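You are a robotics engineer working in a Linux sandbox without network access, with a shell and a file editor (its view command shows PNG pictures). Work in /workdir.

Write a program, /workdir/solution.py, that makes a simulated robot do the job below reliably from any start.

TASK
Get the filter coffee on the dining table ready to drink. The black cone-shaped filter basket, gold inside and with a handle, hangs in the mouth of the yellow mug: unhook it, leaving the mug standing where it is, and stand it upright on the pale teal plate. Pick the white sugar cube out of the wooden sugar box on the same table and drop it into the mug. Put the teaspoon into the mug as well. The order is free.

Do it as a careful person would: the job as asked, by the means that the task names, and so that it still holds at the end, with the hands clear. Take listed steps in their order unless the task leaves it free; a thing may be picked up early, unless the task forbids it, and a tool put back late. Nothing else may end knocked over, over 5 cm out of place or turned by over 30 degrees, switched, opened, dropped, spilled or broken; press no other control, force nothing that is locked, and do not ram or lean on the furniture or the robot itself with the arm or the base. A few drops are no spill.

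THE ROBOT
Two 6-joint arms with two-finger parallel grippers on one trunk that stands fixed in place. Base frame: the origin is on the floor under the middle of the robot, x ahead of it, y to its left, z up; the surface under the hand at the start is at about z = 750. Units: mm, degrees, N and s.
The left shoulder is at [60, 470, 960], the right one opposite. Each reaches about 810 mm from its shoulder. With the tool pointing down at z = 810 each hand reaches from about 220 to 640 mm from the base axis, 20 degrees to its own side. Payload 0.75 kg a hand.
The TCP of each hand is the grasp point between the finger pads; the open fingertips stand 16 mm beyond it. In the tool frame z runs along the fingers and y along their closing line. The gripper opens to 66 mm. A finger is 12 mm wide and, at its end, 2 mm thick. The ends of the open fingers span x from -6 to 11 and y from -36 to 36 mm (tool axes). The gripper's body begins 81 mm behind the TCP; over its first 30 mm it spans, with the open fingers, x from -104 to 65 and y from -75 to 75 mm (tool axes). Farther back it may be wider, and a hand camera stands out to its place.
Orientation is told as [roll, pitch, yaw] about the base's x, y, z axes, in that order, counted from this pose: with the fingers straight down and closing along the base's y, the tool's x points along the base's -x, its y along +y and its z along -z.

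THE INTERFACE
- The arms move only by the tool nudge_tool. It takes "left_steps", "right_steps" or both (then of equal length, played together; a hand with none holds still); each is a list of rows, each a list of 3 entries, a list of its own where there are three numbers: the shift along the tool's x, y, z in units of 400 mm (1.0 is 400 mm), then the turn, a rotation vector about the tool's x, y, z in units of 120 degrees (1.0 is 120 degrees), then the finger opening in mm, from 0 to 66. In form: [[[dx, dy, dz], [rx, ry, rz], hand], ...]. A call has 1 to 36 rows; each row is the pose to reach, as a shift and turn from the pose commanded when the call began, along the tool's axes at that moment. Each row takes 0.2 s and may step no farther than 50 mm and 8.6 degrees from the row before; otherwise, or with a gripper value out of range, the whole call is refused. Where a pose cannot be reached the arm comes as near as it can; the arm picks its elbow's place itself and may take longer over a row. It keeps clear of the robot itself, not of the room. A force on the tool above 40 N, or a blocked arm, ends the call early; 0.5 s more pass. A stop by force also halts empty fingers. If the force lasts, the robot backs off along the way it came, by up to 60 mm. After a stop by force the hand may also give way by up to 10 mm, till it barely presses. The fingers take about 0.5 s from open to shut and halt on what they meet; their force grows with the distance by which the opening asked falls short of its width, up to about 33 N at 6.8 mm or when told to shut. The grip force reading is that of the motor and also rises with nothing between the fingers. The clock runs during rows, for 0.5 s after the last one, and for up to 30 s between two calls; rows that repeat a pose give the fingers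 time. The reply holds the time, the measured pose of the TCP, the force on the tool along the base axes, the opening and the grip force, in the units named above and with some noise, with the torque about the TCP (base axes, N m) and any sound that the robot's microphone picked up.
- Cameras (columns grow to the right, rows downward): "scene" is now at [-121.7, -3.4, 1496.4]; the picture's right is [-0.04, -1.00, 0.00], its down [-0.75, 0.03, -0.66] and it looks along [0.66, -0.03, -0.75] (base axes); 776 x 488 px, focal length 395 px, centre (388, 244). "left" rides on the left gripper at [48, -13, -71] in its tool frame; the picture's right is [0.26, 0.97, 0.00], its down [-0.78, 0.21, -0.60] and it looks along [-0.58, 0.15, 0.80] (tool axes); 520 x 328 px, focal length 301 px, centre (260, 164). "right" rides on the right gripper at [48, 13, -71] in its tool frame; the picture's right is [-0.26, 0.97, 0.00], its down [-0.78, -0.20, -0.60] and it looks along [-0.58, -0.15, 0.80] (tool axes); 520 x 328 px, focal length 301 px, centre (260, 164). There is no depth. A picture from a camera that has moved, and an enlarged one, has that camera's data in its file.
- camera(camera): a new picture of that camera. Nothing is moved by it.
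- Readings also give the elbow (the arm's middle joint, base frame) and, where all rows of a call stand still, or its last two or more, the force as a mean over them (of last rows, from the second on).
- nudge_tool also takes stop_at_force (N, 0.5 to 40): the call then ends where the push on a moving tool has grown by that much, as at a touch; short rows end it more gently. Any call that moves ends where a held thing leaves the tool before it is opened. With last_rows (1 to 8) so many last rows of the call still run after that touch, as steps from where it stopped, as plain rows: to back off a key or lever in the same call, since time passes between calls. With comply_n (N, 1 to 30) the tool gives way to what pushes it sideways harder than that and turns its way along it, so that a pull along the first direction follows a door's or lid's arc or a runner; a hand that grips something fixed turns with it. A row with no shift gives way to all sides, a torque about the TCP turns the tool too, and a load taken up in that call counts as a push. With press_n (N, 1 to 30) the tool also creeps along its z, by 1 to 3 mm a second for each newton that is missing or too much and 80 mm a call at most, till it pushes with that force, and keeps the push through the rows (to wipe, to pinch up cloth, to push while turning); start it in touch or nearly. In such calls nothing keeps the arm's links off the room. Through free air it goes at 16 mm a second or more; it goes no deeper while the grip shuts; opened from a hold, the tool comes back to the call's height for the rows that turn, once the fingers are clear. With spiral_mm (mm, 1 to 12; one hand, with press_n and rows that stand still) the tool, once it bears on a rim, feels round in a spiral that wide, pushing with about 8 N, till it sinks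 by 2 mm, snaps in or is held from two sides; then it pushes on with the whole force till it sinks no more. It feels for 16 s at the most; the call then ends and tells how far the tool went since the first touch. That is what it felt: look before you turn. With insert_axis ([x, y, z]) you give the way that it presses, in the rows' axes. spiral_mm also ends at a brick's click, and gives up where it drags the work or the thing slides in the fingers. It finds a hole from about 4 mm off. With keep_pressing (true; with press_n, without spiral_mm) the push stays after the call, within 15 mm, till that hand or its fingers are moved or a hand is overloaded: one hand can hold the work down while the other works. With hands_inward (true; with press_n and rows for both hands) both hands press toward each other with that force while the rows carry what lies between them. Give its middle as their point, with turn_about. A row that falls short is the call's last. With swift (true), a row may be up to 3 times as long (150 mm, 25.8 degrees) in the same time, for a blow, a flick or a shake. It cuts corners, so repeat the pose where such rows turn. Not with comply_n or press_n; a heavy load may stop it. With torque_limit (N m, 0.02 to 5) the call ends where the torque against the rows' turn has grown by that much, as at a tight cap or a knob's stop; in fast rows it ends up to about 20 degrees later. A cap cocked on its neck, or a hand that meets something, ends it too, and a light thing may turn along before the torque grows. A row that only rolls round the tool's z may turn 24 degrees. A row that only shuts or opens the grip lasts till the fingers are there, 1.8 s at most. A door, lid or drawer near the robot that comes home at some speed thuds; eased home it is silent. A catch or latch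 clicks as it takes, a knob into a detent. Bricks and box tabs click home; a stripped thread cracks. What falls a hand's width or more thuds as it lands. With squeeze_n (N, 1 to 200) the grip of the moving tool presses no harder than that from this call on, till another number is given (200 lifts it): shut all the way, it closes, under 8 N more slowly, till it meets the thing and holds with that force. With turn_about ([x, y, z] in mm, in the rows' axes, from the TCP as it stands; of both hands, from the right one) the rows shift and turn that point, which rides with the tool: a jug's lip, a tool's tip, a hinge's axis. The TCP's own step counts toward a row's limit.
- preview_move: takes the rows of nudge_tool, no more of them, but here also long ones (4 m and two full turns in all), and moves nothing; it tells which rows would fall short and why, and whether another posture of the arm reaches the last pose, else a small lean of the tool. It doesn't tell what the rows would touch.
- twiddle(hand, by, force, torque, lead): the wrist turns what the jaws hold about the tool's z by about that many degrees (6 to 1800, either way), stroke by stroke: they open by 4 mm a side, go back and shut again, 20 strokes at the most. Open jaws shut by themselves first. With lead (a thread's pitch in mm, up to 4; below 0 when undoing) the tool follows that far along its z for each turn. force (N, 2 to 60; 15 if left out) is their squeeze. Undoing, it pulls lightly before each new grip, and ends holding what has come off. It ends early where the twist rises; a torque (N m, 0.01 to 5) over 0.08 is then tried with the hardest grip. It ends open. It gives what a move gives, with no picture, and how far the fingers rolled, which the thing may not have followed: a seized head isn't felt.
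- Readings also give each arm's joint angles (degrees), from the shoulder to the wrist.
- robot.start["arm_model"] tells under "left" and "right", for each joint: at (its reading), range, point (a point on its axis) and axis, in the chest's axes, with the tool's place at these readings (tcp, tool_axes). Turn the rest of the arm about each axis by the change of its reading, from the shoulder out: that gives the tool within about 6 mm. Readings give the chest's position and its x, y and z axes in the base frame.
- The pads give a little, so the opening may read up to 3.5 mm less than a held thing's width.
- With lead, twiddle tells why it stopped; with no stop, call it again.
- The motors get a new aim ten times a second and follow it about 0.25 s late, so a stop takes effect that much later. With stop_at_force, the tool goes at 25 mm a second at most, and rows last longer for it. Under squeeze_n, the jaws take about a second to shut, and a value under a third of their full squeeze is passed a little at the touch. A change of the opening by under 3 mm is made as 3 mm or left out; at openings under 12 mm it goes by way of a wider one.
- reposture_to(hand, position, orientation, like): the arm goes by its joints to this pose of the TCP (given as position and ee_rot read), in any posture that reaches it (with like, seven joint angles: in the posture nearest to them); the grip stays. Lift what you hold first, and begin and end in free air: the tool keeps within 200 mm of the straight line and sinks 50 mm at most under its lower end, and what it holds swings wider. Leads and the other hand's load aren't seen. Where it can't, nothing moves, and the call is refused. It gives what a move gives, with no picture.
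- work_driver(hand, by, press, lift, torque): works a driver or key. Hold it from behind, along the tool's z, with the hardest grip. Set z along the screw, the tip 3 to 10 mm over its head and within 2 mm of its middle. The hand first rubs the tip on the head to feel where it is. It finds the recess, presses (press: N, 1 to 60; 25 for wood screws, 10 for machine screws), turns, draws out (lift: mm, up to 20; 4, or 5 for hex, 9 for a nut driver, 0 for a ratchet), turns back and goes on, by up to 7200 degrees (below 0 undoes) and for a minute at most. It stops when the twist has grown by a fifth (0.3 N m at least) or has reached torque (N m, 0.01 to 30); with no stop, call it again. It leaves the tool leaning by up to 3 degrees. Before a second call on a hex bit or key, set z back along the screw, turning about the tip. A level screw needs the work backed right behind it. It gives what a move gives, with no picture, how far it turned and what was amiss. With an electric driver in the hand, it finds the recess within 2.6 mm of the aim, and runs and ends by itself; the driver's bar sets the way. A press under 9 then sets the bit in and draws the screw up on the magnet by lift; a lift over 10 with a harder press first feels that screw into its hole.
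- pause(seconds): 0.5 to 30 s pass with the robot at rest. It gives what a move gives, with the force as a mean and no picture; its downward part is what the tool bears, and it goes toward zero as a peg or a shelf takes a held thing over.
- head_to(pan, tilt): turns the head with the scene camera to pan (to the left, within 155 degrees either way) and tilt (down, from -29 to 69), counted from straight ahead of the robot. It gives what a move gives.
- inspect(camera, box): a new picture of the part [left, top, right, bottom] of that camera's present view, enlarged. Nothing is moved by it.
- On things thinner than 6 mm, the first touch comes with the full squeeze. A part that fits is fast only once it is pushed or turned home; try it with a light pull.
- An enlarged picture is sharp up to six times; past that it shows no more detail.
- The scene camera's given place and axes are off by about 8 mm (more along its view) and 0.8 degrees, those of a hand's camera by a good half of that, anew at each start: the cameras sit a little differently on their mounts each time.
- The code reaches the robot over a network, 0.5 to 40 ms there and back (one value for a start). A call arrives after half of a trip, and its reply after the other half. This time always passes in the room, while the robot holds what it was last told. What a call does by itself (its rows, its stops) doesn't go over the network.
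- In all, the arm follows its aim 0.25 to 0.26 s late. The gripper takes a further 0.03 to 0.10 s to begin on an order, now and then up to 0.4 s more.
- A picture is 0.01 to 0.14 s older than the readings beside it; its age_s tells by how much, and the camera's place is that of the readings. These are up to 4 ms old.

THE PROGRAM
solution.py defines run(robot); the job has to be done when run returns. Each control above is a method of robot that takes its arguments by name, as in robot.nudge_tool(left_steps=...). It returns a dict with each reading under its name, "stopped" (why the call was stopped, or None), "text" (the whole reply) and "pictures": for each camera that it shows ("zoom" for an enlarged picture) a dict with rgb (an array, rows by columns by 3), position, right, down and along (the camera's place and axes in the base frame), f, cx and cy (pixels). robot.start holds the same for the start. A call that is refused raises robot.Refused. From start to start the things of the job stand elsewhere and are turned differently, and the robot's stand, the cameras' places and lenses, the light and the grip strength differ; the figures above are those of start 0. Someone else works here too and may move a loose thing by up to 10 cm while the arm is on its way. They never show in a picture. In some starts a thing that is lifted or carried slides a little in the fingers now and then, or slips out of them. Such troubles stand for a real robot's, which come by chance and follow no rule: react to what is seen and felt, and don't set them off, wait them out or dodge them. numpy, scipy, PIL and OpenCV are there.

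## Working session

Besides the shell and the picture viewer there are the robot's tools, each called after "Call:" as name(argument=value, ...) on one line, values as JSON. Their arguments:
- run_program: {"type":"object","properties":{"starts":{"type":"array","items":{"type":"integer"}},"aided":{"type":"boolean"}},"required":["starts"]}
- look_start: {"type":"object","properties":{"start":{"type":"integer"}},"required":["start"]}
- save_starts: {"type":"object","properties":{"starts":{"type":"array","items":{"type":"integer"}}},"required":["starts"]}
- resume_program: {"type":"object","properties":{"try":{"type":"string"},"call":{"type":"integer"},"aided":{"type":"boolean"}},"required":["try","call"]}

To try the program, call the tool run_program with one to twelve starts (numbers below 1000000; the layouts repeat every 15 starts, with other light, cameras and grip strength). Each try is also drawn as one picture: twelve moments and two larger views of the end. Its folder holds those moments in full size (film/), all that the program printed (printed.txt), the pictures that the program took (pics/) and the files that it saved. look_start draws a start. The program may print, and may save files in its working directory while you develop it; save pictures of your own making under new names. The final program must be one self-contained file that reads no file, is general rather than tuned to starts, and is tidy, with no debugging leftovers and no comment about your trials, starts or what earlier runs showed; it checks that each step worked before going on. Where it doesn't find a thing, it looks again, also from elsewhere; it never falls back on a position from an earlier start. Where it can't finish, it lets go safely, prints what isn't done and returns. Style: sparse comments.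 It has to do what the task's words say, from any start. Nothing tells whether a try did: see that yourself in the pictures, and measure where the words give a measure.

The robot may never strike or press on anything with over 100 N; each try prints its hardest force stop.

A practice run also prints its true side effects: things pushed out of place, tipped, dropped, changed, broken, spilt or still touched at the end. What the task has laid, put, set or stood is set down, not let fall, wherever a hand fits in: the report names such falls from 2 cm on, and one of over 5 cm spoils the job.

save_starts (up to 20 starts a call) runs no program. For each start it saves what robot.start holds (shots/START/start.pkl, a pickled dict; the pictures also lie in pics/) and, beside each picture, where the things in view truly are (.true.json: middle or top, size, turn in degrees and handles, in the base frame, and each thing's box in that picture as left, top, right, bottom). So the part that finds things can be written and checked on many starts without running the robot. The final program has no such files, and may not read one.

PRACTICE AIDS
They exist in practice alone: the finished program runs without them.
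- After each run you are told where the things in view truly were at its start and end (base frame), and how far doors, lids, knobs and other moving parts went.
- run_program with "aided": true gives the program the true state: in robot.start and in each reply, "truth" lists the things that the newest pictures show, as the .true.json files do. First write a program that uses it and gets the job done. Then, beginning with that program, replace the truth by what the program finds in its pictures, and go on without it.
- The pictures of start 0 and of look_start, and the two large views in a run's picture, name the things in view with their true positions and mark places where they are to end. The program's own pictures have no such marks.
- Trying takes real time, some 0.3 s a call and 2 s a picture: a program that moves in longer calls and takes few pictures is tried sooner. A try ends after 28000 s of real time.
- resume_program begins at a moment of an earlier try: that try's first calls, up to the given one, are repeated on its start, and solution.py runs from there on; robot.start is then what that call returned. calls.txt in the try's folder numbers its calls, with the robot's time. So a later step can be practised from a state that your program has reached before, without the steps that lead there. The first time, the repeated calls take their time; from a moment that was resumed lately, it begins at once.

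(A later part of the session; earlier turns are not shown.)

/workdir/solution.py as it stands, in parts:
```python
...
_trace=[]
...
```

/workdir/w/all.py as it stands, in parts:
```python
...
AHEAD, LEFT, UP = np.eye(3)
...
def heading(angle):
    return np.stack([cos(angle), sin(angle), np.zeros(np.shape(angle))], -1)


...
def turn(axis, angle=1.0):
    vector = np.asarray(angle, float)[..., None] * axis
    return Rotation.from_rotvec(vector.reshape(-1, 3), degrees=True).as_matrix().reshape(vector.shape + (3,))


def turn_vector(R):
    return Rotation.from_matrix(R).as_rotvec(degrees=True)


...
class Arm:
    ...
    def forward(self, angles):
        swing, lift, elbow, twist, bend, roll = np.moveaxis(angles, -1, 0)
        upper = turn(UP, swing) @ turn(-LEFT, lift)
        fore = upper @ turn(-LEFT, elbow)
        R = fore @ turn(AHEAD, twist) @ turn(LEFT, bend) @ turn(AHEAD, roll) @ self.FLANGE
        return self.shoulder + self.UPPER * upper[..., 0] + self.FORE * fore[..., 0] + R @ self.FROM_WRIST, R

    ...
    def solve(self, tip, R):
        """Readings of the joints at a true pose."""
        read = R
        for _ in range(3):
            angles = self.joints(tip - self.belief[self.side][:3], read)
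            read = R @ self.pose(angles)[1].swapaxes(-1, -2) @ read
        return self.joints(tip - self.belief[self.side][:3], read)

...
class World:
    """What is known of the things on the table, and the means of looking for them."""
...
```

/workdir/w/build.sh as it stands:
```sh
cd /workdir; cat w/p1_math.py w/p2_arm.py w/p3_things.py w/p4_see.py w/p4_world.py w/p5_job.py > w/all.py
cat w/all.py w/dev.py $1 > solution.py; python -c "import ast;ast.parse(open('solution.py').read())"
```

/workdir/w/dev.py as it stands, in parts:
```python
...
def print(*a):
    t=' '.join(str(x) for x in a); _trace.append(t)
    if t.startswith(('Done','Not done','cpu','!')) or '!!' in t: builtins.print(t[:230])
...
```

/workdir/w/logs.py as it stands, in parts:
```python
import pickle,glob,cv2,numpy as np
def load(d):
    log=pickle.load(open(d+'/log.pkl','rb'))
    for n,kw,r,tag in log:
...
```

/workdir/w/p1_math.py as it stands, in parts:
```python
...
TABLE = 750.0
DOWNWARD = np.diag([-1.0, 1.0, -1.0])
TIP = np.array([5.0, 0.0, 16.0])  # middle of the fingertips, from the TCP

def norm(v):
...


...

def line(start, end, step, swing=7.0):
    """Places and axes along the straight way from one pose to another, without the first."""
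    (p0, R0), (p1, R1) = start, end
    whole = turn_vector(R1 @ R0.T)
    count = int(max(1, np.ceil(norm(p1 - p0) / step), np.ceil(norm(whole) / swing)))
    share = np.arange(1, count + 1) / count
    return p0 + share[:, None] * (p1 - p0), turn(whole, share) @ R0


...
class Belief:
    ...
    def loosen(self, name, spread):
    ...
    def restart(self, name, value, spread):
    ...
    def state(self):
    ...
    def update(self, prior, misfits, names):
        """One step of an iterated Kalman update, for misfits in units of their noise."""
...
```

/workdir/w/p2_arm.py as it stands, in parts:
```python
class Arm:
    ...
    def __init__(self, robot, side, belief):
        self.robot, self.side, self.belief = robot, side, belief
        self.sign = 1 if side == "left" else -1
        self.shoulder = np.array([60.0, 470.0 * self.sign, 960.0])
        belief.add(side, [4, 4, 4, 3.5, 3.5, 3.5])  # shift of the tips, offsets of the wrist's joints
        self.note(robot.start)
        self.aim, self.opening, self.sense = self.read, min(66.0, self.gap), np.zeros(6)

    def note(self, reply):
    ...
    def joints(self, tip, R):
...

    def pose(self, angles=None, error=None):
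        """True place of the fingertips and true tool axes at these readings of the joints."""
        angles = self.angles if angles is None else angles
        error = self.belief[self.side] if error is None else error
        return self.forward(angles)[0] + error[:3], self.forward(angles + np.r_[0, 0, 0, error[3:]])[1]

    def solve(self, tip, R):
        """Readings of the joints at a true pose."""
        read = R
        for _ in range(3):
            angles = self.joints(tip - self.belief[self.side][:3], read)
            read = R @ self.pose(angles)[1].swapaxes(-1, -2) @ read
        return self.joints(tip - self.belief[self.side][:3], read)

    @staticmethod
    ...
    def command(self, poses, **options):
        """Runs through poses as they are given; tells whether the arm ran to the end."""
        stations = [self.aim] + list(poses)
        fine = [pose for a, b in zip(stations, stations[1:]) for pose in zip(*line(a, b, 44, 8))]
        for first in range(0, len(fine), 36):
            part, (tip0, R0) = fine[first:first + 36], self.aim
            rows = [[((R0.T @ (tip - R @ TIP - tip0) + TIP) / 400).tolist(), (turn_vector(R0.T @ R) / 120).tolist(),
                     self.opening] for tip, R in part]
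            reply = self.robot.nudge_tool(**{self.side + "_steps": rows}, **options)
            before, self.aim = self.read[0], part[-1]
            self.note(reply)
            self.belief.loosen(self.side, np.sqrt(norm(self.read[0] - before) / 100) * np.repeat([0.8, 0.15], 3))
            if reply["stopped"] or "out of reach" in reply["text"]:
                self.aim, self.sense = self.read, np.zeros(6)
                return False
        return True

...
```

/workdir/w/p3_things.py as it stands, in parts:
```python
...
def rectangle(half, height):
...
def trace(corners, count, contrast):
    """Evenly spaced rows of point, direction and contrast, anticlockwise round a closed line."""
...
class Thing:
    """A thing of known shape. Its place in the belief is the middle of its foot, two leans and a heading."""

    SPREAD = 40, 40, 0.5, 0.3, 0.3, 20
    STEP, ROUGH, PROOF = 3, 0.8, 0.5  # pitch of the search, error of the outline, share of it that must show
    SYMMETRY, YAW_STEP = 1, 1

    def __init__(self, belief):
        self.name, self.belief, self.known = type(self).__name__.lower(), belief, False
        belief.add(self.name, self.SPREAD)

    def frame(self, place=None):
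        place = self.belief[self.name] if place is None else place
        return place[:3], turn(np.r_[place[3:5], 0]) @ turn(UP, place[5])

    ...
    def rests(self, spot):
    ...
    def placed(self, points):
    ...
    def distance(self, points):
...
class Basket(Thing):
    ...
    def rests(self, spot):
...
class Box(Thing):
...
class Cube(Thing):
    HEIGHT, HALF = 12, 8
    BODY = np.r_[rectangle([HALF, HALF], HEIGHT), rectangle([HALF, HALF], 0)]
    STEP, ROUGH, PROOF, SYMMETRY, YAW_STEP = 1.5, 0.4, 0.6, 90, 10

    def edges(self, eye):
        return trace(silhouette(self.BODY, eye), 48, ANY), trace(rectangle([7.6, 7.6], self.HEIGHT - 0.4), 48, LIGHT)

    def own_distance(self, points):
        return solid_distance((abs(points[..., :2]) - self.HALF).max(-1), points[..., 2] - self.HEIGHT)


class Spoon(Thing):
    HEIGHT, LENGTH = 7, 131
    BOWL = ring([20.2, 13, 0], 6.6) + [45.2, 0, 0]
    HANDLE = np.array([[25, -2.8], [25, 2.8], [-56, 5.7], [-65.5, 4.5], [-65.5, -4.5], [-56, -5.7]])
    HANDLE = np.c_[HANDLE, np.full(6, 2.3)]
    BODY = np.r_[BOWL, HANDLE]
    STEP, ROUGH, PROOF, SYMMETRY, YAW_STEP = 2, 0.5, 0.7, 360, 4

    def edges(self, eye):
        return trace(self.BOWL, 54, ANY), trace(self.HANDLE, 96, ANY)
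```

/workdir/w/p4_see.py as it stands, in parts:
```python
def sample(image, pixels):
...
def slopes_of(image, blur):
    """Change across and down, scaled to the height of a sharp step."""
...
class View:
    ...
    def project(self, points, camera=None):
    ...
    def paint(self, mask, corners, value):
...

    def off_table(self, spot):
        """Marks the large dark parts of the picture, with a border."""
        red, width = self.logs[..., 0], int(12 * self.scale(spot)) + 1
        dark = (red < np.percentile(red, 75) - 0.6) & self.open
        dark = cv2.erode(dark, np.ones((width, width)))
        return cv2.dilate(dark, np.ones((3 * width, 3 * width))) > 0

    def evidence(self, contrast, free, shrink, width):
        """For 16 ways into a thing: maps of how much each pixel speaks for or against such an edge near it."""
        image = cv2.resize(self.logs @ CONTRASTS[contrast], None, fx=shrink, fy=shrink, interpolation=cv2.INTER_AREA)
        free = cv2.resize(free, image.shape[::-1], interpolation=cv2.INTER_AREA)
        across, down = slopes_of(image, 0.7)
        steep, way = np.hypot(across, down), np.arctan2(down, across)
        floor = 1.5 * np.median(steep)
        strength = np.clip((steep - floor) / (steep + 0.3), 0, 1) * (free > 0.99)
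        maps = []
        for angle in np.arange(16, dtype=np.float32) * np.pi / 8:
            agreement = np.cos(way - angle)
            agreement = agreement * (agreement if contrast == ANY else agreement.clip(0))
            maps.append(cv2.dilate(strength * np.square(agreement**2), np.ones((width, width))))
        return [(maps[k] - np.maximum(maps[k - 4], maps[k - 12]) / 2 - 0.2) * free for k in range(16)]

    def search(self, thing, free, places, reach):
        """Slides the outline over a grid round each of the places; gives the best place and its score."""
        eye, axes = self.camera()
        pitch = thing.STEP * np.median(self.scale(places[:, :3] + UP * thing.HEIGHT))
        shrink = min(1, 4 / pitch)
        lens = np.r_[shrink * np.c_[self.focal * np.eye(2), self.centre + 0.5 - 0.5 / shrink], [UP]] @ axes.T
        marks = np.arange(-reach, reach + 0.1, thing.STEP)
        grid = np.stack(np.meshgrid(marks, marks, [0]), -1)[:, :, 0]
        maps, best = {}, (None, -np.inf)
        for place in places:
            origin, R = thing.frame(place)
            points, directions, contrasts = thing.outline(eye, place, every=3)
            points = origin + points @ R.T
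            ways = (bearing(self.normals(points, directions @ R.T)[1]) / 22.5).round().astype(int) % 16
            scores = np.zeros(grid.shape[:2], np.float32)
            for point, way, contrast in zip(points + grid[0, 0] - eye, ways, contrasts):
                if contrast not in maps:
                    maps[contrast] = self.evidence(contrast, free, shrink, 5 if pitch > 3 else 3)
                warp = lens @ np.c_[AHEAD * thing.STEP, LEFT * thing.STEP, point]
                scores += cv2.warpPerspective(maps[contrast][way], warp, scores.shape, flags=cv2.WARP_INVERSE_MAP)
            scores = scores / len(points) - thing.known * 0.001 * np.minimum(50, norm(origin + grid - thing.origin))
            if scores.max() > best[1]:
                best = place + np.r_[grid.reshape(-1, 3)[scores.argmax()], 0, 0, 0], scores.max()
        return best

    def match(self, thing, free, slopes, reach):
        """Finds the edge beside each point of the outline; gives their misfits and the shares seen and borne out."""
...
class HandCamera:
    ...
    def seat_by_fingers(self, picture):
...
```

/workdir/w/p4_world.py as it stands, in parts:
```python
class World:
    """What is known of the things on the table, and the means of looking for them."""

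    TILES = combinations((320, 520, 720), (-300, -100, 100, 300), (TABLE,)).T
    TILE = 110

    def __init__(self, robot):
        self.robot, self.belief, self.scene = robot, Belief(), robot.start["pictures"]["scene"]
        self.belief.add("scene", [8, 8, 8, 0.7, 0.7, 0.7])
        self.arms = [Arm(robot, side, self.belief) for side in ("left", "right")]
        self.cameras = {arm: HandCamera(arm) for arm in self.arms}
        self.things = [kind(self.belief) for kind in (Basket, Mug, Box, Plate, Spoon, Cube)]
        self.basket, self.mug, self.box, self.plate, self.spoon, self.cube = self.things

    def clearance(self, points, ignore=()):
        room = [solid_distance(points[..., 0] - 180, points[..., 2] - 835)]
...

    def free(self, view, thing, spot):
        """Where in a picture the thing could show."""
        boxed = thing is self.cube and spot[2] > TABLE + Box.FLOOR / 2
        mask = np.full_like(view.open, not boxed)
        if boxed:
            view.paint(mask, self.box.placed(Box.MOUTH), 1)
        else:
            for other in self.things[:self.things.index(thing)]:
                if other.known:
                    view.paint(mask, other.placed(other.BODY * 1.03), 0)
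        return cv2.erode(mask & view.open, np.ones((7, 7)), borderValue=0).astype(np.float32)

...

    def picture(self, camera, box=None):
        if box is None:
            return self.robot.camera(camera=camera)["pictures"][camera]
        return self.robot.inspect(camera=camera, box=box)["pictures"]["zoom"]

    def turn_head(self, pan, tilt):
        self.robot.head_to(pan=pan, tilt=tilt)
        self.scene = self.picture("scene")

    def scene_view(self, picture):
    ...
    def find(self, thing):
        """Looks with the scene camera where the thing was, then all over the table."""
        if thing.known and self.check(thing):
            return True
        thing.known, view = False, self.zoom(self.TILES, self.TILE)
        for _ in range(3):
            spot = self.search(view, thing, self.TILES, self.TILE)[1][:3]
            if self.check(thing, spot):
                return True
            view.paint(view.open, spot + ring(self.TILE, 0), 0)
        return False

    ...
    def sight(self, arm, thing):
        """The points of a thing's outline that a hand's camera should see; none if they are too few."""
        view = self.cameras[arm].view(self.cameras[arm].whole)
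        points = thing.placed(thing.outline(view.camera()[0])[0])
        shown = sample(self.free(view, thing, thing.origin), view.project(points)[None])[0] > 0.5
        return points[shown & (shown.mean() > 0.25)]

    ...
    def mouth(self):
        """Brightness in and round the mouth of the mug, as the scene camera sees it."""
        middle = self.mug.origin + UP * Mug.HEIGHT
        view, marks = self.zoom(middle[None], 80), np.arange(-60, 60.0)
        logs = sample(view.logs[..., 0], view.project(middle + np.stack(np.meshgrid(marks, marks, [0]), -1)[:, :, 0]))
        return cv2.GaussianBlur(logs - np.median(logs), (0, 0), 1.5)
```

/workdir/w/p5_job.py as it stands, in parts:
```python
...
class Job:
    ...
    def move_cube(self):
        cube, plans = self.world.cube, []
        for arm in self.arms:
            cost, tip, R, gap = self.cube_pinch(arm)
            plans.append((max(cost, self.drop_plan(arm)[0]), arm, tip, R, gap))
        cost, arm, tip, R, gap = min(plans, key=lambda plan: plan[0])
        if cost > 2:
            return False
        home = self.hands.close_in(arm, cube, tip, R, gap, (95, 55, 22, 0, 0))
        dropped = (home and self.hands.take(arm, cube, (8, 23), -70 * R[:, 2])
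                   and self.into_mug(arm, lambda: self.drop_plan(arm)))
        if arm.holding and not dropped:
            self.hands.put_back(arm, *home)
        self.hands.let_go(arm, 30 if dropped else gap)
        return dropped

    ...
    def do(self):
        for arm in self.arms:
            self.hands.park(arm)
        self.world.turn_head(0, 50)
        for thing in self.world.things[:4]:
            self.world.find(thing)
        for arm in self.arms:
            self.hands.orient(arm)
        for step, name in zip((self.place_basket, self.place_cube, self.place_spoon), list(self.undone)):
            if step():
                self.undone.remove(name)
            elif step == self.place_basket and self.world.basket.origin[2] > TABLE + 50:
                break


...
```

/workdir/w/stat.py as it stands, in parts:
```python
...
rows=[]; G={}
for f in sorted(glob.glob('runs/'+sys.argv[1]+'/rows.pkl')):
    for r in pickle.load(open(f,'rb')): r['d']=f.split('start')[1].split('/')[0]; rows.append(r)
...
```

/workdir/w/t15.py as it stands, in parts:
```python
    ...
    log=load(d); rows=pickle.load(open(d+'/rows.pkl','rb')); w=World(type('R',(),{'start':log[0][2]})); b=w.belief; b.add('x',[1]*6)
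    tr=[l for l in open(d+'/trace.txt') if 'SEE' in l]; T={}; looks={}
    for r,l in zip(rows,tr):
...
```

```bash
cd /workdir; cat > w/t16.py <<'E'
import sys,time; sys.path.insert(0,'w')
from logs import *
from scipy.optimize import minimize
from scipy.linalg import block_diag
exec(open('w/all.py').read()); np.set_printoptions(precision=2,suppress=True,linewidth=200)
O=[o for o in pickle.load(open('w/poses.pkl','rb')) if o['bo']>.8]
log=load('runs/010_start0'); w=World(type('R',(),{'start':log[0][2]})); A={a.side:a for a in w.arms}; G={}
def parts(o):
    a=A[o['side']]; q=o['angles']; t,R=a.forward(q); J=np.zeros((6,6))
    for j in range(6):
        t1,R1=a.forward(q+np.eye(6)[j]*.01); J[:,j]=np.r_[t1-t,turn_vector(R1@R.T)]/.01
    Z=np.zeros((3,3)); I=np.eye(3); rot=J.copy(); rot[:3]=0
    wr=t-R@a.FROM_WRIST; el=a.shoulder+a.UPPER*(turn(UP,q[0])@turn(-LEFT,q[1]))[:,0]
    out=heading(q[0]); com=wr+R[:,2]*100
    sag=np.c_[J[:,1]*((com-a.shoulder)@out)/500,J[:,2]*((com-el)@out)/350,J[:,3]*(np.cross(com-wr,UP)@J[3:,3])/100,J[:,4]*(np.cross(com-wr,UP)@J[3:,4])/100]
    return dict(joint=J,wrist=rot[:,3:],base=np.r_[I,Z],tool=np.r_[R,Z],cam=np.r_[Z,R],brot=np.r_[Z,I],lash=J*o['sense'],sag=sag)
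for o in O:
    o['S']=np.linalg.inv(o['H']+np.diag([1e-3]*3+[1e-2]*3)); o['y']=o['S']@(o['g']+np.diag([1e-3]*3+[1e-2]*3)@o['x']); o['P']=parts(o); G.setdefault((o['d'],o['side']),[]).append(o)
def fit(names,meanparts=()):
    D=[(np.vstack([np.hstack([o['P'][n] for n in names]) for o in g]),np.concatenate([o['y'] for o in g]),block_diag(*[o['S'] for o in g]),np.vstack([np.hstack([o['P'][n] for n in meanparts]+[np.zeros((6,0))]) for o in g])) for g in G.values()]
    n=D[0][0].shape[1]; k=D[0][3].shape[1]
    def nll(p):
        s=np.exp(2*p[:n]); tot=0; gr=np.zeros(len(p))
        for J,y,S,M in D:
            pm=np.tile([1,1,1,0,0,0.],len(y)//6); C=(J*s)@J.T+S+np.diag(pm*np.exp(2*p[n])+(1-pm)*np.exp(2*p[n+1])); Ci=np.linalg.inv(C); al=Ci@(y-M@p[n+2:])
            tot+=.5*(al@(y-M@p[n+2:])+np.linalg.slogdet(C)[1]); W=Ci-np.outer(al,al)
            gr[:n]+=((W@J)*J).sum(0)*s; gr[n]+=np.diag(W)@pm*np.exp(2*p[n]); gr[n+1]+=np.diag(W)@(1-pm)*np.exp(2*p[n+1]); gr[n+2:]-=M.T@al
        return tot,gr
    r=minimize(nll,np.r_[np.zeros(n+2),np.zeros(k)],jac=True,method='L-BFGS-B'); i=0; out=[]
    for nm in names: m=O[0]['P'][nm].shape[1]; out+=[nm,np.exp(r.x[i:i+m])]; i+=m
    print('nll %.1f'%r.fun,*out,'noise',np.exp(r.x[n:n+2]),'mean',r.x[n+2:]); return r,D
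if __name__=='__main__':
  fit(['base','wrist']); fit(['joint']); fit(['joint','base','wrist']); fit(['base','wrist','tool','cam']); fit(['joint','base','wrist','tool','cam','brot']); fit(['joint','base','wrist','tool','cam','brot'],['sag','lash']); fit(['joint','base','wrist','tool','cam','brot','lash','sag'],['sag','lash'])
E
time python w/t16.py
```

```text
nll 1596.8 base [2.24 3.48 1.72] wrist [2.61 1.51 2.45] noise [2.18 0.4 ] mean []
nll 1443.7 joint [1.05 0.83 1.34 2.55 1.84 2.52] noise [0.78 0.35] mean []
nll 1281.3 joint [0.85 0.   0.19 2.34 1.76 2.37] base [5.72 4.85 1.85] wrist [0.95 0.8  0.37] noise [0.   0.31] mean []
nll 1504.9 base [1.65 5.41 1.24] wrist [3.21 1.5  1.7 ] tool [3.05 3.14 2.4 ] cam [0.86 0.7  1.7 ] noise [1.07 0.37] mean []
nll 1184.7 joint [0.89 0.01 0.1  2.41 1.31 2.32] base [4.11 3.66 1.36] wrist [0.29 0.   0.06] tool [2.29 0.64 0.44] cam [0.24 0.44 0.06] brot [0.   0.   0.79] noise [0. 0.] mean []
nll 1165.3 joint [0.91 0.01 0.1  2.37 1.34 1.77] base [4.25 2.68 0.05] wrist [0.29 0.01 1.2 ] tool [2.08 0.21 1.75] cam [0.29 0.31 1.2 ] brot [0.11 0.01 0.41] noise [0. 0.] mean [-0.04  0.04 -0.08  1.1  -0.01  0.   -0.01  0.    0.02  0.1 ]
nll 1165.0 joint [0.91 0.   0.01 2.39 1.33 1.68] base [4.22 2.72 0.06] wrist [0.26 0.01 1.24] tool [2.09 0.24 1.73] cam [0.28 0.32 1.24] brot [0.02 0.01 0.47] lash [0. 0. 0. 0. 0. 0.] sag [0.   0.12 0.02 0.02] noise [0. 0.] mean [-0.04  0.03 -0.08  1.08 -0.    0.01 -0.01  0.    0.02  0.11]
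real	0m5.700s
user	0m8.752s
sys	0m0.111s
```

```bash
cd /workdir; cat > w/t17.py <<'E'
__name__='x'; exec(open('w/t16.py').read())
for o in O:
    P=o['P']; q=o['angles']; P['gain']=P['joint']*(q-[0,45,-60,0,50,0])/60; P['bsag']=P['sag'][:,3:]; P['toolm']=P['tool']; P['camm']=P['cam']
fit(['joint','base']); fit(['joint','base','tool']); fit(['joint','base','cam']); fit(['joint','base','brot']);  fit(['joint','base','tool','cam']); fit(['joint','tool','cam'])
fit(['joint','base','tool','cam'],['gain']); fit(['joint','base','tool','cam'],['bsag']); fit(['joint','base','tool','cam'],['toolm','camm']); fit(['joint','base','tool','cam'],['base','joint']);  fit(['joint','base','tool','cam','gain'],['bsag'])
r,D=fit(['joint','base','tool','cam'],['bsag']); n=15; s=np.exp(2*r.x[:n]); TH=[]
for k,(J,y,S,M) in zip(G,D):
    th=s*(J.T@np.linalg.solve((J*s)@J.T+S+np.eye(len(y))*.01,y-M@r.x[n+2:])); TH.append(th); print(k,th)
print(np.corrcoef(np.array(TH)[:,[0,3,4,5,6,7,8,9]].T))
E
time python w/t17.py
```

```text
nll 1295.3 joint [0.91 0.   0.34 2.43 1.51 2.42] base [4.6  3.83 2.69] noise [0.   0.37] mean []
nll 1204.2 joint [0.95 0.12 0.   2.47 1.33 2.56] base [4.32 3.37 1.07] tool [2.56 0.95 0.88] noise [0.   0.14] mean []
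nll 1244.2 joint [0.89 0.   0.53 2.46 1.5  1.99] base [5.2  3.63 3.79] cam [0.31 0.78 1.43] noise [0. 0.] mean []
nll 1270.4 joint [0.83 0.   0.19 2.37 1.69 2.32] base [5.54 4.73 1.86] brot [0.67 0.78 1.05] noise [0.   0.25] mean []
nll 1187.6 joint [0.93 0.   0.   2.47 1.33 2.54] base [4.36 3.58 1.31] tool [2.28 0.73 0.84] cam [0.28 0.46 0.01] noise [0. 0.] mean []
nll 1281.3 joint [1.05 0.   0.28 2.53 1.09 2.51] tool [2.54 0.8  3.44] cam [0.34 0.56 0.31] noise [0.01 0.02] mean []
nll 1147.0 joint [0.86 0.   0.   2.4  1.28 2.55] base [4.07 2.95 1.61] tool [2.38 0.   0.  ] cam [0.25 0.25 0.48] noise [0. 0.] mean [-0.59  0.07 -0.05 -0.52 -0.31  0.28]
nll 1168.6 joint [0.94 0.05 0.11 2.43 1.34 1.95] base [4.31 2.78 0.  ] tool [2.04 0.3  1.56] cam [0.31 0.34 1.64] noise [0. 0.] mean [1.04]
nll 1146.7 joint [0.94 0.16 0.07 2.45 1.29 2.27] base [4.42 3.32 0.  ] tool [0.59 0.72 0.01] cam [0.27 0.23 0.95] noise [0. 0.] mean [-2.09 -0.57 -1.19 -0.08 -0.31 -0.54]
nll 1151.8 joint [0.97 0.1  0.14 2.48 1.32 1.84] base [4.55 2.03 0.  ] tool [1.36 0.32 0.53] cam [0.26 0.63 1.53] noise [0. 0.] mean [ 3.15 -1.51  5.67  0.16 -0.1  -0.68 -0.   -0.54 -0.4 ]
nll 1161.5 joint [0.86 0.   0.11 2.44 1.32 1.11] base [4.41 2.67 0.  ] tool [2.07 0.   1.48] cam [0.28 0.29 2.34] gain [0.49 0.   0.   0.   0.17 0.  ] noise [0. 0.] mean [0.97]
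nll 1168.6 joint [0.94 0.05 0.11 2.43 1.34 1.95] base [4.31 2.78 0.  ] tool [2.04 0.3  1.56] cam [0.31 0.34 1.64] noise [0. 0.] mean [1.04]
('start0', 'left') [-0.93 -0.03 -0.07  3.72  1.48 -0.79  6.51 -4.67 -0.   -1.02 -0.01  1.28 -0.34 -0.26 -0.54]
('start0', 'right') [-0.4   0.01  0.01  1.64 -2.59 -1.28 -6.63 -2.27  0.   -1.49 -0.09 -1.62 -0.12 -0.22 -0.67]
('start1', 'left') [ 0.44 -0.   -0.02 -0.68 -0.27  0.37 -1.37 -1.31  0.   -0.35 -0.1  -1.98 -0.02 -0.01  0.52]
('start1', 'right') [-1.04  0.02  0.04  2.05  1.41 -1.47  2.49 -0.06  0.   -1.22 -0.22 -1.49 -0.19 -0.38 -0.47]
('start10', 'left') [ 1.12 -0.01 -0.04 -2.56  1.16  0.54  2.02  0.15 -0.   -2.51  0.2   0.18 -0.38 -0.36 -0.13]
('start10', 'right') [-0.67 -0.04 -0.11  1.2  -0.25  1.41 -1.85 -1.69 -0.   -2.31  0.06  0.52  0.1  -0.04  0.84]
('start11', 'left') [ 1.64 -0.   -0.04 -4.04  0.27 -0.04  0.    0.53  0.   -1.05 -0.03 -1.92 -0.1  -0.13  0.04]
('start11', 'right') [ 0.89 -0.01 -0.04 -2.68 -0.5  -0.06 -0.4  -0.12 -0.   -0.62  0.04  0.53 -0.08  0.12 -0.15]
('start12', 'left') [ 2.12  0.03  0.12 -5.95 -1.7  -0.71 -7.28  3.59  0.   -3.16  0.14 -1.82  0.02  0.16 -0.86]
('start12', 'right') [ 0.36 -0.    0.   -1.61  0.57  1.32  1.73  1.32  0.   -2.64 -0.08 -0.28  0.19 -0.42  1.13]
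('start13', 'left') [-0.01 -0.01 -0.03  0.66  0.93  0.69  2.55 -1.57 -0.   -2.6  -0.03  1.02 -0.01 -0.22  0.55]
('start13', 'right') [-1.66  0.01  0.    3.79  1.72 -3.2   3.64 -2.17  0.   -1.62 -0.1  -1.03  0.05 -0.21 -2.02]
('start2', 'left') [-0.29 -0.02 -0.07  1.53 -1.86 -1.11 -6.79 -3.82 -0.   -0.08  0.12 -1.52 -0.3   0.02 -1.09]
('start2', 'right') [ 0.33  0.01  0.03 -1.3  -0.35 -1.02 -0.84  0.17  0.   -2.04 -0.09 -1.01  0.08 -0.2  -0.5 ]
('start3', 'left') [ 0.32 -0.01 -0.05  0.1   3.06  2.14  8.75 -2.16 -0.   -2.87  0.02  0.65 -0.1  -0.24  1.46]
('start3', 'right') [-0.86  0.02  0.05  1.6   0.01 -0.51 -0.46  1.19  0.   -0.38 -0.05 -2.2  -0.06 -0.32 -0.22]
('start4', 'left') [ 0.33 -0.   -0.01 -0.83  1.19  0.81  2.51  0.17  0.   -2.51  0.01 -0.27  0.13 -0.12  0.54]
('start4', 'right') [-0.29 -0.03 -0.08 -0.32  1.12 -1.95  2.16  0.29 -0.   -2.03  0.06  0.83  0.07  0.21 -1.53]
('start5', 'left') [-0.28 -0.02 -0.02  1.5  -0.11 -0.75 -1.17 -2.79 -0.   -1.45  0.27 -0.69  0.45  0.05 -1.21]
('start5', 'right') [-0.8   0.   -0.01  1.14  0.21 -0.51 -0.78 -1.47  0.   -0.47 -0.   -0.48  0.02  0.05 -0.35]
('start6', 'left') [-0.   -0.   -0.01 -0.15  0.47  3.58  1.72  0.51  0.   -2.27  0.01 -0.26 -0.   -0.36  2.5 ]
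('start6', 'right') [-1.45  0.04  0.09  4.19  0.46 -1.1   2.03 -1.95  0.   -1.07  0.08 -2.05 -0.47 -0.19 -0.98]
('start7', 'left') [-1.   -0.01 -0.02  2.95  0.2  -0.11  1.72 -3.69 -0.   -0.38  0.01  0.83 -0.46 -0.08 -0.11]
('start7', 'right') [ 0.88  0.01 -0.   -2.12 -1.67 -3.17 -3.96 -0.22  0.   -1.94 -0.07 -0.53  0.1  -0.17 -2.08]
('start8', 'left') [ 0.27 -0.01 -0.03  0.17  0.09 -1.96 -2.76 -2.13 -0.   -1.56  0.12 -0.06  0.04 -0.32 -1.69]
('start8', 'right') [ 0.4   0.   -0.01 -0.78 -2.41 -0.72 -6.13 -0.6   0.   -1.74 -0.01 -0.62 -0.02 -0.12 -0.48]
('start9', 'left') [-0.37 -0.01 -0.01  1.38  1.87  0.02  5.2  -1.49  0.   -1.52 -0.   -0.2  -0.24  0.22  0.02]
('start9', 'right') [ 0.82 -0.02 -0.05 -3.54  0.11  0.09  0.24  2.08 -0.   -2.18  0.05  0.73  0.11  0.26 -0.07]
[[ 1.   -0.96 -0.29  0.21 -0.33  0.61 -0.06 -0.43]
 [-0.96  1.    0.28 -0.19  0.34 -0.77  0.04  0.44]
 [-0.29  0.28  1.    0.28  0.96 -0.12 -0.18 -0.2 ]
 [ 0.21 -0.19  0.28  1.    0.32  0.16 -0.3  -0.31]
 [-0.33  0.34  0.96  0.32  1.   -0.19 -0.21 -0.15]
 [ 0.61 -0.77 -0.12  0.16 -0.19  1.    0.32 -0.47]
 [-0.06  0.04 -0.18 -0.3  -0.21  0.32  1.    0.09]
 [-0.43  0.44 -0.2  -0.31 -0.15 -0.47  0.09  1.  ]]
real	0m7.544s
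user	0m8.252s
sys	0m0.120s
```

```bash
cd /workdir; cat > w/t18.py <<'E'
__name__='x'; exec(open('w/t16.py').read())
def run(names,load,means):
    D=[(np.vstack([np.hstack([o['P'][n] for n in names]) for o in g]),np.concatenate([o['y'] for o in g]),block_diag(*[o['S'] for o in g])) for g in G.values()]
    n=D[0][0].shape[1]
    def un(p):
        L=np.diag(p[:n])
        for k,(a,b) in enumerate(load): L[a,b]=p[n+k]*p[b]
        m=np.zeros(n); m[means]=p[n+len(load):]; return L,m
    def nll(p):
        L,m=un(p); tot=0; GL=np.zeros((n,n)); gm=np.zeros(n)
        for J,y,S in D:
            K=J@L; C=K@K.T+S+np.eye(len(y))*.005; Ci=np.linalg.inv(C); al=Ci@(y-J@m); tot+=.5*(al@(y-J@m)+np.linalg.slogdet(C)[1]); GL+=J.T@(Ci-np.outer(al,al))@K; gm-=J.T@al
        g=np.r_[np.diag(GL),[GL[a,b]*p[b] for a,b in load],gm[means]]
        for k,(a,b) in enumerate(load): g[b]+=GL[a,b]*p[n+k]
        return tot,g
    r=minimize(nll,np.r_[np.ones(n),np.zeros(len(load)+len(means))],jac=True,method='L-BFGS-B'); print('nll %.1f'%r.fun,names,abs(r.x[:n]),{k:round(v,2) for k,v in zip(load,r.x[n:].tolist())},r.x[n+len(load):])
N=['joint','base','tool','cam']
run(N,[(0,3),(6,4)],[9]); run(N,[(0,3),(1,4),(2,4)],[9]); run(N,[(0,3),(1,4),(2,4),(6,4),(7,3),(8,4)],[9]);run(N,[(0,3),(1,4),(2,4),(6,4),(7,3),(8,4),(9,4),(10,3),(11,4),(10,5)],[9,11])
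run(['joint','base','tool'],[(0,3),(6,4),(7,3)],[9]); run(['joint','base'],[(0,3),(6,4),(7,3)],[4,6,7,8]);run(['joint','base','tool','cam'],[(0,3),(6,4),(7,3)],list(range(15)))
E
time python w/t18.py
```

```text
nll 1093.7 ['joint', 'base', 'tool', 'cam'] [0.19 0.12 0.   2.48 1.37 2.5  0.   2.48 0.67 0.54 0.73 0.92 0.26 0.43 0.11] {(0, 3): -0.32, (6, 4): 3.5} [-2.17]
nll 1128.7 ['joint', 'base', 'tool', 'cam'] [0.15 0.14 0.   2.53 1.41 2.58 4.35 1.16 0.55 0.79 0.93 0.37 0.27 0.37 0.01] {(0, 3): -0.41, (1, 4): -0.12, (2, 4): 0.15} [-2.33]
nll 1070.7 ['joint', 'base', 'tool', 'cam'] [0.15 0.14 0.   2.48 1.33 2.43 0.39 0.78 0.33 0.74 0.85 0.   0.25 0.36 0.61] {(0, 3): -0.3, (1, 4): 0.02, (2, 4): -0.05, (6, 4): 3.64, (7, 3): -1.04, (8, 4): -0.38} [-2.36]
nll 1067.1 ['joint', 'base', 'tool', 'cam'] [0.12 0.15 0.   2.49 1.33 1.77 0.79 0.51 0.   0.64 0.78 0.   0.23 0.35 1.76] {(0, 3): -0.31, (1, 4): 0.04, (2, 4): -0.05, (6, 4): 3.56, (7, 3): -0.98, (8, 4): -0.41, (9, 4): -0.22, (10, 3): 0.04, (11, 4): 0.11, (10, 5): 0.06} [-2.36 -0.68]
nll 1087.7 ['joint', 'base', 'tool'] [0.16 0.17 0.   2.48 1.34 2.53 0.2  0.78 0.81 0.89 1.01 0.01] {(0, 3): -0.3, (6, 4): 3.43, (7, 3): -1.07} [-2.58]
nll 1234.4 ['joint', 'base'] [0.11 0.29 0.47 2.49 1.36 2.48 1.11 0.01 0.  ] {(0, 3): -0.34, (6, 4): 3.52, (7, 3): -0.65} [-0.62  1.05 -0.94  5.86]
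nll 1005.5 ['joint', 'base', 'tool', 'cam'] [0.04 0.13 0.04 2.47 1.36 0.75 0.5  0.24 0.   0.7  0.32 0.26 0.23 0.26 2.32] {(0, 3): -0.3, (6, 4): 3.44, (7, 3): -0.97} [-0.02 -0.22 -0.41  0.02 -0.36 -0.29  2.02 -0.24  5.79 -1.41  0.17  0.67  0.01 -0.48 -0.31]
real	0m9.789s
user	0m11.703s
sys	0m0.112s
```

```bash
cd /workdir; mkdir -p w/old/v2; cp w/p*.py w/old/v2/; python - <<'E'
def sub(p,*pairs):
    s=open(p).read()
    for a,b in zip(pairs[::2],pairs[1::2]):
        assert s.count(a)==1,(p,a,s.count(a)); s=s.replace(a,b)
    open(p,'w').write(s)
sub('w/p1_math.py','TIP = np.array([5.0, 0.0, 16.0])','TIP = np.array([2.7, 0.0, 16.0])')
sub('w/p2_arm.py','[4, 4, 4, 3.5, 3.5, 3.5])','[2, 2, 2, 3, 2, 3])',
'''    def pose(self, angles=None, error=None):
        """True place of the fingertips and true tool axes at these readings of the joints."""
        angles = self.angles if angles is None else angles
        error = self.belief[self.side] if error is None else error
        return self.forward(angles)[0] + error[:3], self.forward(angles + np.r_[0, 0, 0, error[3:]])[1]
''','''    def errors(self):
        """Shift of the arm and offsets of its joints. The readings allow for part of what the wrist's offsets do."""
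        *shift, twist, bend, roll = self.belief[self.side]
        return shift + np.array([3.5 * bend, -twist, 0]), np.array([-0.3 * twist, 0, 0, twist, bend, roll])

    def pose(self, angles=None):
        """True place of the fingertips and true tool axes at these readings of the joints."""
        shift, offsets = self.errors()
        tip, R = self.forward((self.angles if angles is None else angles) + offsets)
        return tip + shift, R
''',
'''        read = R
        for _ in range(3):
            angles = self.joints(tip - self.belief[self.side][:3], read)
            read = R @ self.pose(angles)[1].swapaxes(-1, -2) @ read
        return self.joints(tip - self.belief[self.side][:3], read)
''','''        shift, offsets = self.errors()
        return self.joints(tip - shift, R) - offsets
''','np.repeat([0.8, 0.15], 3)','np.repeat([0.7, 0.08], 3)')
sub('w/p3_things.py','''    STEP, ROUGH, PROOF = 3, 0.8, 0.5  # pitch of the search, error of the outline, share of it that must show
    SYMMETRY, YAW_STEP = 1, 1
''','''    STEP, SYMMETRY, YAW_STEP = 3, 1, 1  # of the search
    ROUGH = 0.8  # error of the outline
    SHOWN, PROOF = 0.2, 0.5  # share of the outline that must be in view, and of that on edges
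''',
'''    STEP, ROUGH, PROOF, SYMMETRY, YAW_STEP = 1.5, 0.4, 0.6, 90, 10
''','''    STEP, SYMMETRY, YAW_STEP = 1.5, 90, 10
    ROUGH, SHOWN, PROOF = 0.4, 0.6, 0.6
''',
'''    STEP, ROUGH, PROOF, SYMMETRY, YAW_STEP = 2, 0.5, 0.7, 360, 4
''','''    STEP, SYMMETRY, YAW_STEP = 2, 360, 4
    ROUGH, PROOF = 0.5, 0.7
''')
s=open('w/p4_see.py').read(); a=s.index('    def off_table'); b=s.index('    def evidence'); open('w/p4_see.py','w').write(s[:a]+s[b:])
sub('w/p4_see.py','''    def search(self, thing, free, places, reach):
        """Slides the outline over a grid round each of the places; gives the best place and its score."""
''','''    def search(self, thing, free, places, reach, unlikely):
        """Slides the outline over a grid round each of the places; gives the best scores and their places."""
''','''        grid = np.stack(np.meshgrid(marks, marks, [0]), -1)[:, :, 0]
        maps, best = {}, (None, -np.inf)
''','''        grid, maps, costs, found = level_grid(marks, marks), {}, {}, []
''','''            scores = scores / len(points) - thing.known * 0.001 * np.minimum(50, norm(origin + grid - thing.origin))
            if scores.max() > best[1]:
                best = place + np.r_[grid.reshape(-1, 3)[scores.argmax()], 0, 0, 0], scores.max()
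        return best
''','''            if tuple(origin) not in costs:
                costs[tuple(origin)] = unlikely(thing, origin + grid)
            scores = scores / len(points) - costs[tuple(origin)]
            found.append((scores.max(), place + np.r_[grid.reshape(-1, 3)[scores.argmax()], 0, 0, 0]))
        return sorted(found, key=lambda match: -match[0])[:3]
''')
sub('w/p1_math.py','''def line(start''','''def level_grid(xs, ys, height=0.0):
    return np.stack(np.meshgrid(xs, ys, [height]), -1)[:, :, 0]


def line(start''')
s=open('w/p4_world.py').read(); a=s.index('    def free('); b=s.index('    def picture(')
s=s[:a]+'''    def boxed(self, thing, spot):
        return thing is self.cube and spot[2] > TABLE + Box.FLOOR / 2

    def free(self, view, thing, spot):
        """Where in a picture the thing could show."""
        mask = np.full_like(view.open, not self.boxed(thing, spot))
        if self.boxed(thing, spot):
            view.paint(mask, self.box.placed(rectangle(Box.INNER - 2, Box.HEIGHT)), 1)
        else:
            for other in self.things[:self.things.index(thing)]:
                if other.known:
                    view.paint(mask, other.placed(other.BODY * 1.03), 0)
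        return cv2.erode(mask & view.open, np.ones((7, 7)), borderValue=0).astype(np.float32)

    def unlikely(self, thing, spots):
        """Penalty on places that are off the table, in the box's walls or away from where the thing was."""
        cost = 0.2 * (1 - sample(self.top, (spots - self.AREA[0, 0])[..., :2] / 5))
        if self.boxed(thing, spots[0, 0]):
            cost = cost + (self.box.distance(spots) < 3)
        return cost + thing.known * 0.001 * np.minimum(50, norm(spots - thing.origin))

    def search(self, view, thing, spots, reach):
        """Best matches near the spots, however it is turned; without spots, near where it is and as it is turned."""
        now = self.belief[thing.name]
        places = [[*rest, 0, 0, now[5]] for spot in spots for rest in thing.rests(spot)] or [now]
        count = int(min(180 if len(spots) else 12, thing.SYMMETRY / 2) / thing.YAW_STEP)
        turns = np.outer(np.arange(-count, count + 1), [0, 0, 0, 0, 0, thing.YAW_STEP])
        places = (np.array(places)[:, None] + turns).reshape(-1, 6)
        return view.search(thing, self.free(view, thing, places[0]), places, reach, self.unlikely)

    def fit(self, view, thing, place):
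        """Draws the outline from a place onto the edges near it, and leaves the belief as it was."""
        belief, before = self.belief, self.belief.state()
        free, slopes = self.free(view, thing, place), slopes_of(view.logs, 1.2)
        belief.restart(thing.name, place, thing.SPREAD)
        fresh = belief.state()
        for steps in (2.5, 2, 1.5, 1, 0.6, 0):
            misfits, shown, proof = view.match(thing, free, slopes, steps * thing.STEP)
            belief.update(fresh, misfits, (view.name, thing.name))
        after, (belief.mean, belief.cov) = belief.state(), before
        return (shown > thing.SHOWN) * proof * shown**0.25, shown, proof, misfits, after

    def see(self, view, thing, spots=(), reach=60):
        """Searches a picture for a thing and, if it is there, corrects the belief by it."""
        belief, matches = self.belief, self.search(view, thing, spots, reach)
        score = matches[0][0]
        places = [place for other, place in matches if other > score - 0.1] + [belief[thing.name]] * thing.known
        _, shown, proof, misfits, moved = max((self.fit(view, thing, place) for place in places), key=lambda fit: fit[0])
        self.last = dict(score=score, seen=shown, borne=proof, surprise=0, place=moved[0][belief.part[thing.name]], known=thing.known)  # DEV
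        if shown < thing.SHOWN + 0.08 * bool(len(spots)) or proof < thing.PROOF or score < 0.25 * shown * thing.PROOF:
            return False
        belief.loosen(thing.name, np.array(thing.SPREAD) / 60)
        before, belief.mean = belief.state(), moved[0].copy()
        surprise = -norm(misfits())**2
        for _ in range(3):
            belief.update(before, misfits, (view.name, thing.name))
        change = belief.mean - before[0]
        surprise += change @ np.linalg.pinv(before[1], hermitian=True) @ change + norm(misfits())**2
        self.last["surprise"] = surprise * thing.known  # DEV
        if surprise > 25 or not thing.known:
            belief.mean, belief.cov = moved
            belief.loosen(view.name, np.repeat([1.5, 0.2], 3) * (thing.known and view.name != "scene"))
        thing.known = True
        return True

'''+s[b:]
open('w/p4_world.py','w').write(s)
sub('w/p4_world.py','''    TILE = 110
''','''    TILE = 110
    AREA = level_grid(np.arange(150, 1100, 5), np.arange(-600, 600, 5), TABLE)
''','''        self.basket, self.mug, self.box, self.plate, self.spoon, self.cube = self.things
''','''        self.basket, self.mug, self.box, self.plate, self.spoon, self.cube = self.things
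        self.top = np.ones(self.AREA.shape[:2], np.float32)
''','''    def turn_head(self, pan, tilt):
        self.robot.head_to(pan=pan, tilt=tilt)
        self.scene = self.picture("scene")
''','''    def face_table(self):
        """Turns the head to the table and takes the largest bright patch for its top."""
        self.robot.head_to(pan=0, tilt=50)
        self.scene = self.picture("scene")
        view = self.scene_view(self.scene)
        red = sample(view.logs[..., 0], view.project(self.AREA))
        bright = cv2.erode((red > np.percentile(red, 80) - 0.3).astype(np.uint8), np.ones((7, 7)))
        patches = cv2.findContours(bright, cv2.RETR_EXTERNAL, cv2.CHAIN_APPROX_SIMPLE)[0]
        self.top = cv2.fillConvexPoly(0 * self.top, cv2.convexHull(max(patches, key=cv2.contourArea)), 1)
''','self.search(view, thing, self.TILES, self.TILE)[1][:3]','self.search(view, thing, self.TILES, self.TILE)[0][1][:3]',
'(shown.mean() > 0.25)','(shown.mean() > 1.4 * thing.SHOWN)',
'middle + np.stack(np.meshgrid(marks, marks, [0]), -1)[:, :, 0]','middle + level_grid(marks, marks)')
sub('w/p5_job.py','self.world.turn_head(0, 50)','self.world.face_table()','(95, 55, 22, 0, 0)','(95, 55, 22, 0)')
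E
sh w/build.sh
cat > w/replay2.py <<'E'
# replays the looks of logged runs through the present see(); writes rows to w/rows/<run>/rows.pkl
import sys,time,os; sys.path.insert(0,'w')
from logs import *
exec(open('solution.py').read()); import builtins
def print(*a): _trace.append(' '.join(str(x) for x in a))
for d in sorted(glob.glob('runs/'+sys.argv[1])):
    log=load(d); old=pickle.load(open(d+'/rows.pkl','rb')); _rows.clear(); _trace.clear()
    class Rb:
        start=log[0][2]; log=[]
        def head_to(**k): pass
        def camera(camera): return log[Rb.head+1][2]
    w=World(Rb); last=None
    for i,(n,kw,r,tag) in enumerate(log):
        Rb.log=log[:i+1]
        if n=='head_to': Rb.head=i; w.face_table()
        if n=='nudge_tool':
            for a in w.arms:
                if a.side+'_steps' in kw:
                    b=a.read[0]; a.note(r); w.belief.loosen(a.side,np.sqrt(norm(a.read[0]-b)/100)*np.repeat([.7,.08],3))
                    o=kw[a.side+'_steps'][-1][2]
                    if o==0 and a.opening!=0: last.known=False
                    a.opening=o
        for row in [x for x in old if x['i']==i]:
            p=list(r['pictures'].values())[0]; t=[t for t in w.things if t.name==row['thing']][0]
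            if row['cam']=='scene': v=w.scene_view(p)
            else:
                c=w.cameras[w.arms[row['cam']=='right']]; last=t
                if n=='camera': c.seat_by_fingers(p)
                v=c.view(p)
            if 'known' in row: t.known=t.known and row['known']
            if row['tag']=='wide': spot=row['place'][:3].copy(); spot[2]=756 if t is w.cube and spot[2]>753 else 750; w.see(v,t,[spot],80 if t is w.cube else 110)
            elif t.known: w.see(v,t)
    o='runs/rp_'+d[5:]; os.makedirs(o,exist_ok=True); pickle.dump(_rows,open(o+'/rows.pkl','wb')); open(o+'/trace.txt','w').write('\n'.join(_trace))
E
(python w/replay2.py '01[01]_start1*' & python w/replay2.py '01[01]_start[02-9]'; wait); python w/stat.py 'rp_*'
```

```text
basket hand near True 78 sc [0.1  0.14 0.26] seen [0.23 0.31 0.53] bo [0.63 0.85 0.93] sur [1. 3. 9.]
basket scene wide True 47 sc [0.49 0.51 0.62] seen [1. 1. 1.] bo [0.82 0.87 0.99] sur [0. 1. 1.]
box hand near True 29 sc [0.09 0.18 0.25] seen [0.28 0.41 0.52] bo [0.7  0.85 0.97] sur [1. 3. 9.]
box scene wide True 37 sc [0.51 0.53 0.55] seen [0.9  0.96 1.  ] bo [0.87 0.95 0.99] sur [  0.   1. 489.]
cube hand near False 5 sc [0.02 0.05] seen [0.41 1.  ] bo [0.03 0.74] sur [0. 0. 0.]
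cube hand near True 59 sc [0.25 0.41 0.53] seen [0.77 0.96 1.  ] bo [0.78 0.89 0.93] sur [1. 2. 3.]
cube hand wide False 5 sc [0.04 0.05] seen [1. 1.] bo [0.4  0.43] sur [0. 0. 0.]
cube scene wide False 18 sc [0.07 0.13] seen [0.27 1.  ] bo [0.48 1.  ] sur [0. 0. 0.]
cube scene wide True 19 sc [0.31 0.49 0.55] seen [0.71 1.   1.  ] bo [0.83 0.84 0.89] sur [   0. 3457. 4275.]
mug hand near True 6 sc [0.05 0.05 0.07] seen [0.26 0.26 0.28] bo [0.43 0.47 0.6 ] sur [1. 1. 2.]
mug scene wide True 124 sc [0.13 0.16 0.42] seen [0.36 0.37 1.  ] bo [0.63 0.76 0.82] sur [0. 1. 2.]
plate hand near False 1 sc [0.1 0.1] seen [1. 1.] bo [0.37 0.37] sur [0. 0. 0.]
plate hand near True 16 sc [0.09 0.13 0.19] seen [0.24 0.27 0.33] bo [0.56 0.87 1.  ] sur [1. 3. 5.]
plate scene wide True 61 sc [0.21 0.28 0.47] seen [0.73 0.74 1.  ] bo [0.66 0.7  0.97] sur [0. 0. 1.]
spoon hand near True 56 sc [0.1  0.19 0.23] seen [0.23 0.36 0.41] bo [0.8  0.97 1.  ] sur [   0.    2. 1233.]
spoon hand wide False 4 sc [0.02 0.08] seen [0.3  0.67] bo [0.43 0.49] sur [0. 0. 0.]
spoon hand wide True 1 sc [0.3 0.3 0.3] seen [0.61 0.61 0.61] bo [0.89 0.89 0.89] sur [2. 2. 2.]
spoon scene wide False 2 sc [0.17 0.21] seen [1. 1.] bo [0.56 0.67] sur [0. 0. 0.]
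spoon scene wide True 19 sc [0.49 0.51 0.57] seen [1. 1. 1.] bo [0.93 0.93 0.94] sur [ 0.  0. 32.]
```

```bash
cd /workdir; grep -h "left\|right" runs/rp_011_start12/trace.txt | cut -c1-150 | head -24; python w/stat.py 'rp_*' '(ok and (surprise>8 or borne<0.66) and not (thing=="cube" and cam=="scene") and thing!="box") or (not ok and thing!="cube") or (not ok and cam!="scene" and tag=="near")' 24
```

```text
     SEE 14 left basket ok sc 0.14 seen 0.82 bo 0.94 sur 9 [512.2 -30.8 841.2   0.1   0.2   0. ] [ 1.4 -0.5  1.  -5.8 -2.5 -1.7]
     SEE 14 left box ok sc 0.20 seen 0.39 bo 0.94 sur 1 [609.  138.2 749.9  -0.    0.2  -0.2] [ 1.4 -0.4  1.6 -5.9 -2.5 -1.2]
     SEE 17 right basket ok sc 0.50 seen 1.00 bo 0.89 sur 2 [510.3 -30.2 842.4  -0.1   0.3   0. ] [ 1.5 -0.7 -0.3 -1.8  0.   2.7]
     SEE 17 right box ok sc 0.24 seen 0.40 bo 0.91 sur 1 [607.6 139.  749.9  -0.1   0.3  -0.1] [ 1.  -0.9 -0.8 -2.3 -0.3  3.4]
     SEE 17 right plate ok sc 0.15 seen 0.44 bo 1.00 sur 1 [351.9 173.3 750.1   0.   -0.2   1. ] [ 0.8 -0.8 -0.6 -2.5 -0.3  3.4]
     SEE 23 left basket ok sc 0.25 seen 0.50 bo 0.95 sur 2 [510.3 -29.7 842.4   0.1   0.3   0. ] [ 1.7  0.9  3.9 -6.2 -1.9 -1.2]
     SEE 30 left basket ok sc 0.24 seen 0.47 bo 0.94 sur 0 [510.2 -29.5 842.2   0.1   0.4   0. ] [ 2.1  0.8  3.7 -6.2 -1.8 -1.3]
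     SEE 37 left basket ok sc 0.25 seen 0.51 bo 0.87 sur 0 [510.1 -29.4 842.    0.1   0.4   0. ] [ 2.1  0.6  3.4 -6.2 -1.8 -1.3]
     SEE 44 left basket ok sc 0.25 seen 0.51 bo 0.94 sur 0 [510.  -29.4 841.8   0.2   0.5   0. ] [ 2.2  0.3  3.4 -6.3 -1.8 -1.3]
     SEE 46 left basket ok sc 0.16 seen 0.30 bo 0.96 sur 0 [510.1 -29.4 841.8   0.2   0.4   0. ] [ 2.3  0.4  3.1 -6.3 -1.8 -1.3]
     SEE 51 left basket ok sc 0.10 seen 0.23 bo 0.84 sur 2 [509.8 -28.7 841.7   0.2   0.5   0. ] [ 2.1 -0.3  3.2 -6.2 -1.6 -1.4]
     SEE 59 left basket ok sc 0.23 seen 0.41 bo 0.95 sur 0 [510.6 -27.6 841.6   0.2   0.5   0. ] [ 2.  -0.2  3.3 -6.3 -1.7 -1.3]
     SEE 61 left basket ok sc 0.21 seen 0.41 bo 0.91 sur 0 [510.7 -27.7 841.6   0.2   0.5   0. ] [ 2.1 -0.1  3.  -6.3 -1.7 -1.4]
     SEE 66 left basket ok sc 0.12 seen 0.28 bo 0.89 sur 0 [510.6 -27.6 841.6   0.2   0.5   0. ] [ 2.1 -0.3  3.2 -6.4 -1.7 -1.4]
     SEE 87 left cube ok sc 0.53 seen 1.00 bo 0.93 sur 0 [589.9 140.3 756.    0.   -0.    0.9] [ 2.3 -1.2  2.4 -6.5 -1.7 -1.4]
     SEE 89 left cube ok sc 0.53 seen 1.00 bo 0.94 sur 0 [590.2 140.3 756.    0.   -0.1   1.1] [ 2.  -1.1  2.3 -6.5 -1.7 -1.4]
     SEE 91 left cube ok sc 0.42 seen 1.00 bo 0.94 sur 1 [590.6 140.4 756.    0.   -0.1   1.2] [ 1.6 -1.   2.4 -6.3 -1.7 -1.4]
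     SEE 96 left cube NO sc 0.05 seen 0.48 bo 0.74 sur 0 [591.3 140.5 755.9   0.   -0.1   2.1] [ 1.6 -1.   2.4 -6.3 -1.7 -1.4]
     SEE 104 left cube ok sc 0.51 seen 1.00 bo 0.95 sur 0 [590.  140.3 756.    0.1  -0.1   1.1] [ 2.1 -1.1  2.3 -6.3 -1.7 -1.5]
     SEE 106 left cube ok sc 0.54 seen 1.00 bo 0.94 sur 1 [590.3 140.1 756.    0.1  -0.1   1.2] [ 1.9 -0.7  2.  -6.3 -1.8 -1.5]
     SEE 111 left cube ok sc 0.48 seen 1.00 bo 0.93 sur 0 [590.2 140.1 756.    0.1  -0.2   1.3] [ 1.9 -1.1  2.4 -6.4 -1.7 -1.4]
     SEE 116 left cube NO sc 0.02 seen 0.35 bo 0.03 sur 0 [603.8 141.4 756.    0.1  -0.2   1.8] [ 1.9 -1.1  2.4 -6.4 -1.7 -1.4]
     SEE 124 left cube ok sc 0.53 seen 1.00 bo 0.95 sur 0 [590.7 140.1 756.    0.1  -0.2   1.4] [ 2.1 -1.6  2.2 -6.5 -1.7 -1.4]
     SEE 126 left cube ok sc 0.53 seen 1.00 bo 0.92 sur 1 [591.  140.1 756.    0.1  -0.2   1.5] [ 1.8 -1.2  1.8 -6.4 -1.8 -1.4]
23
```

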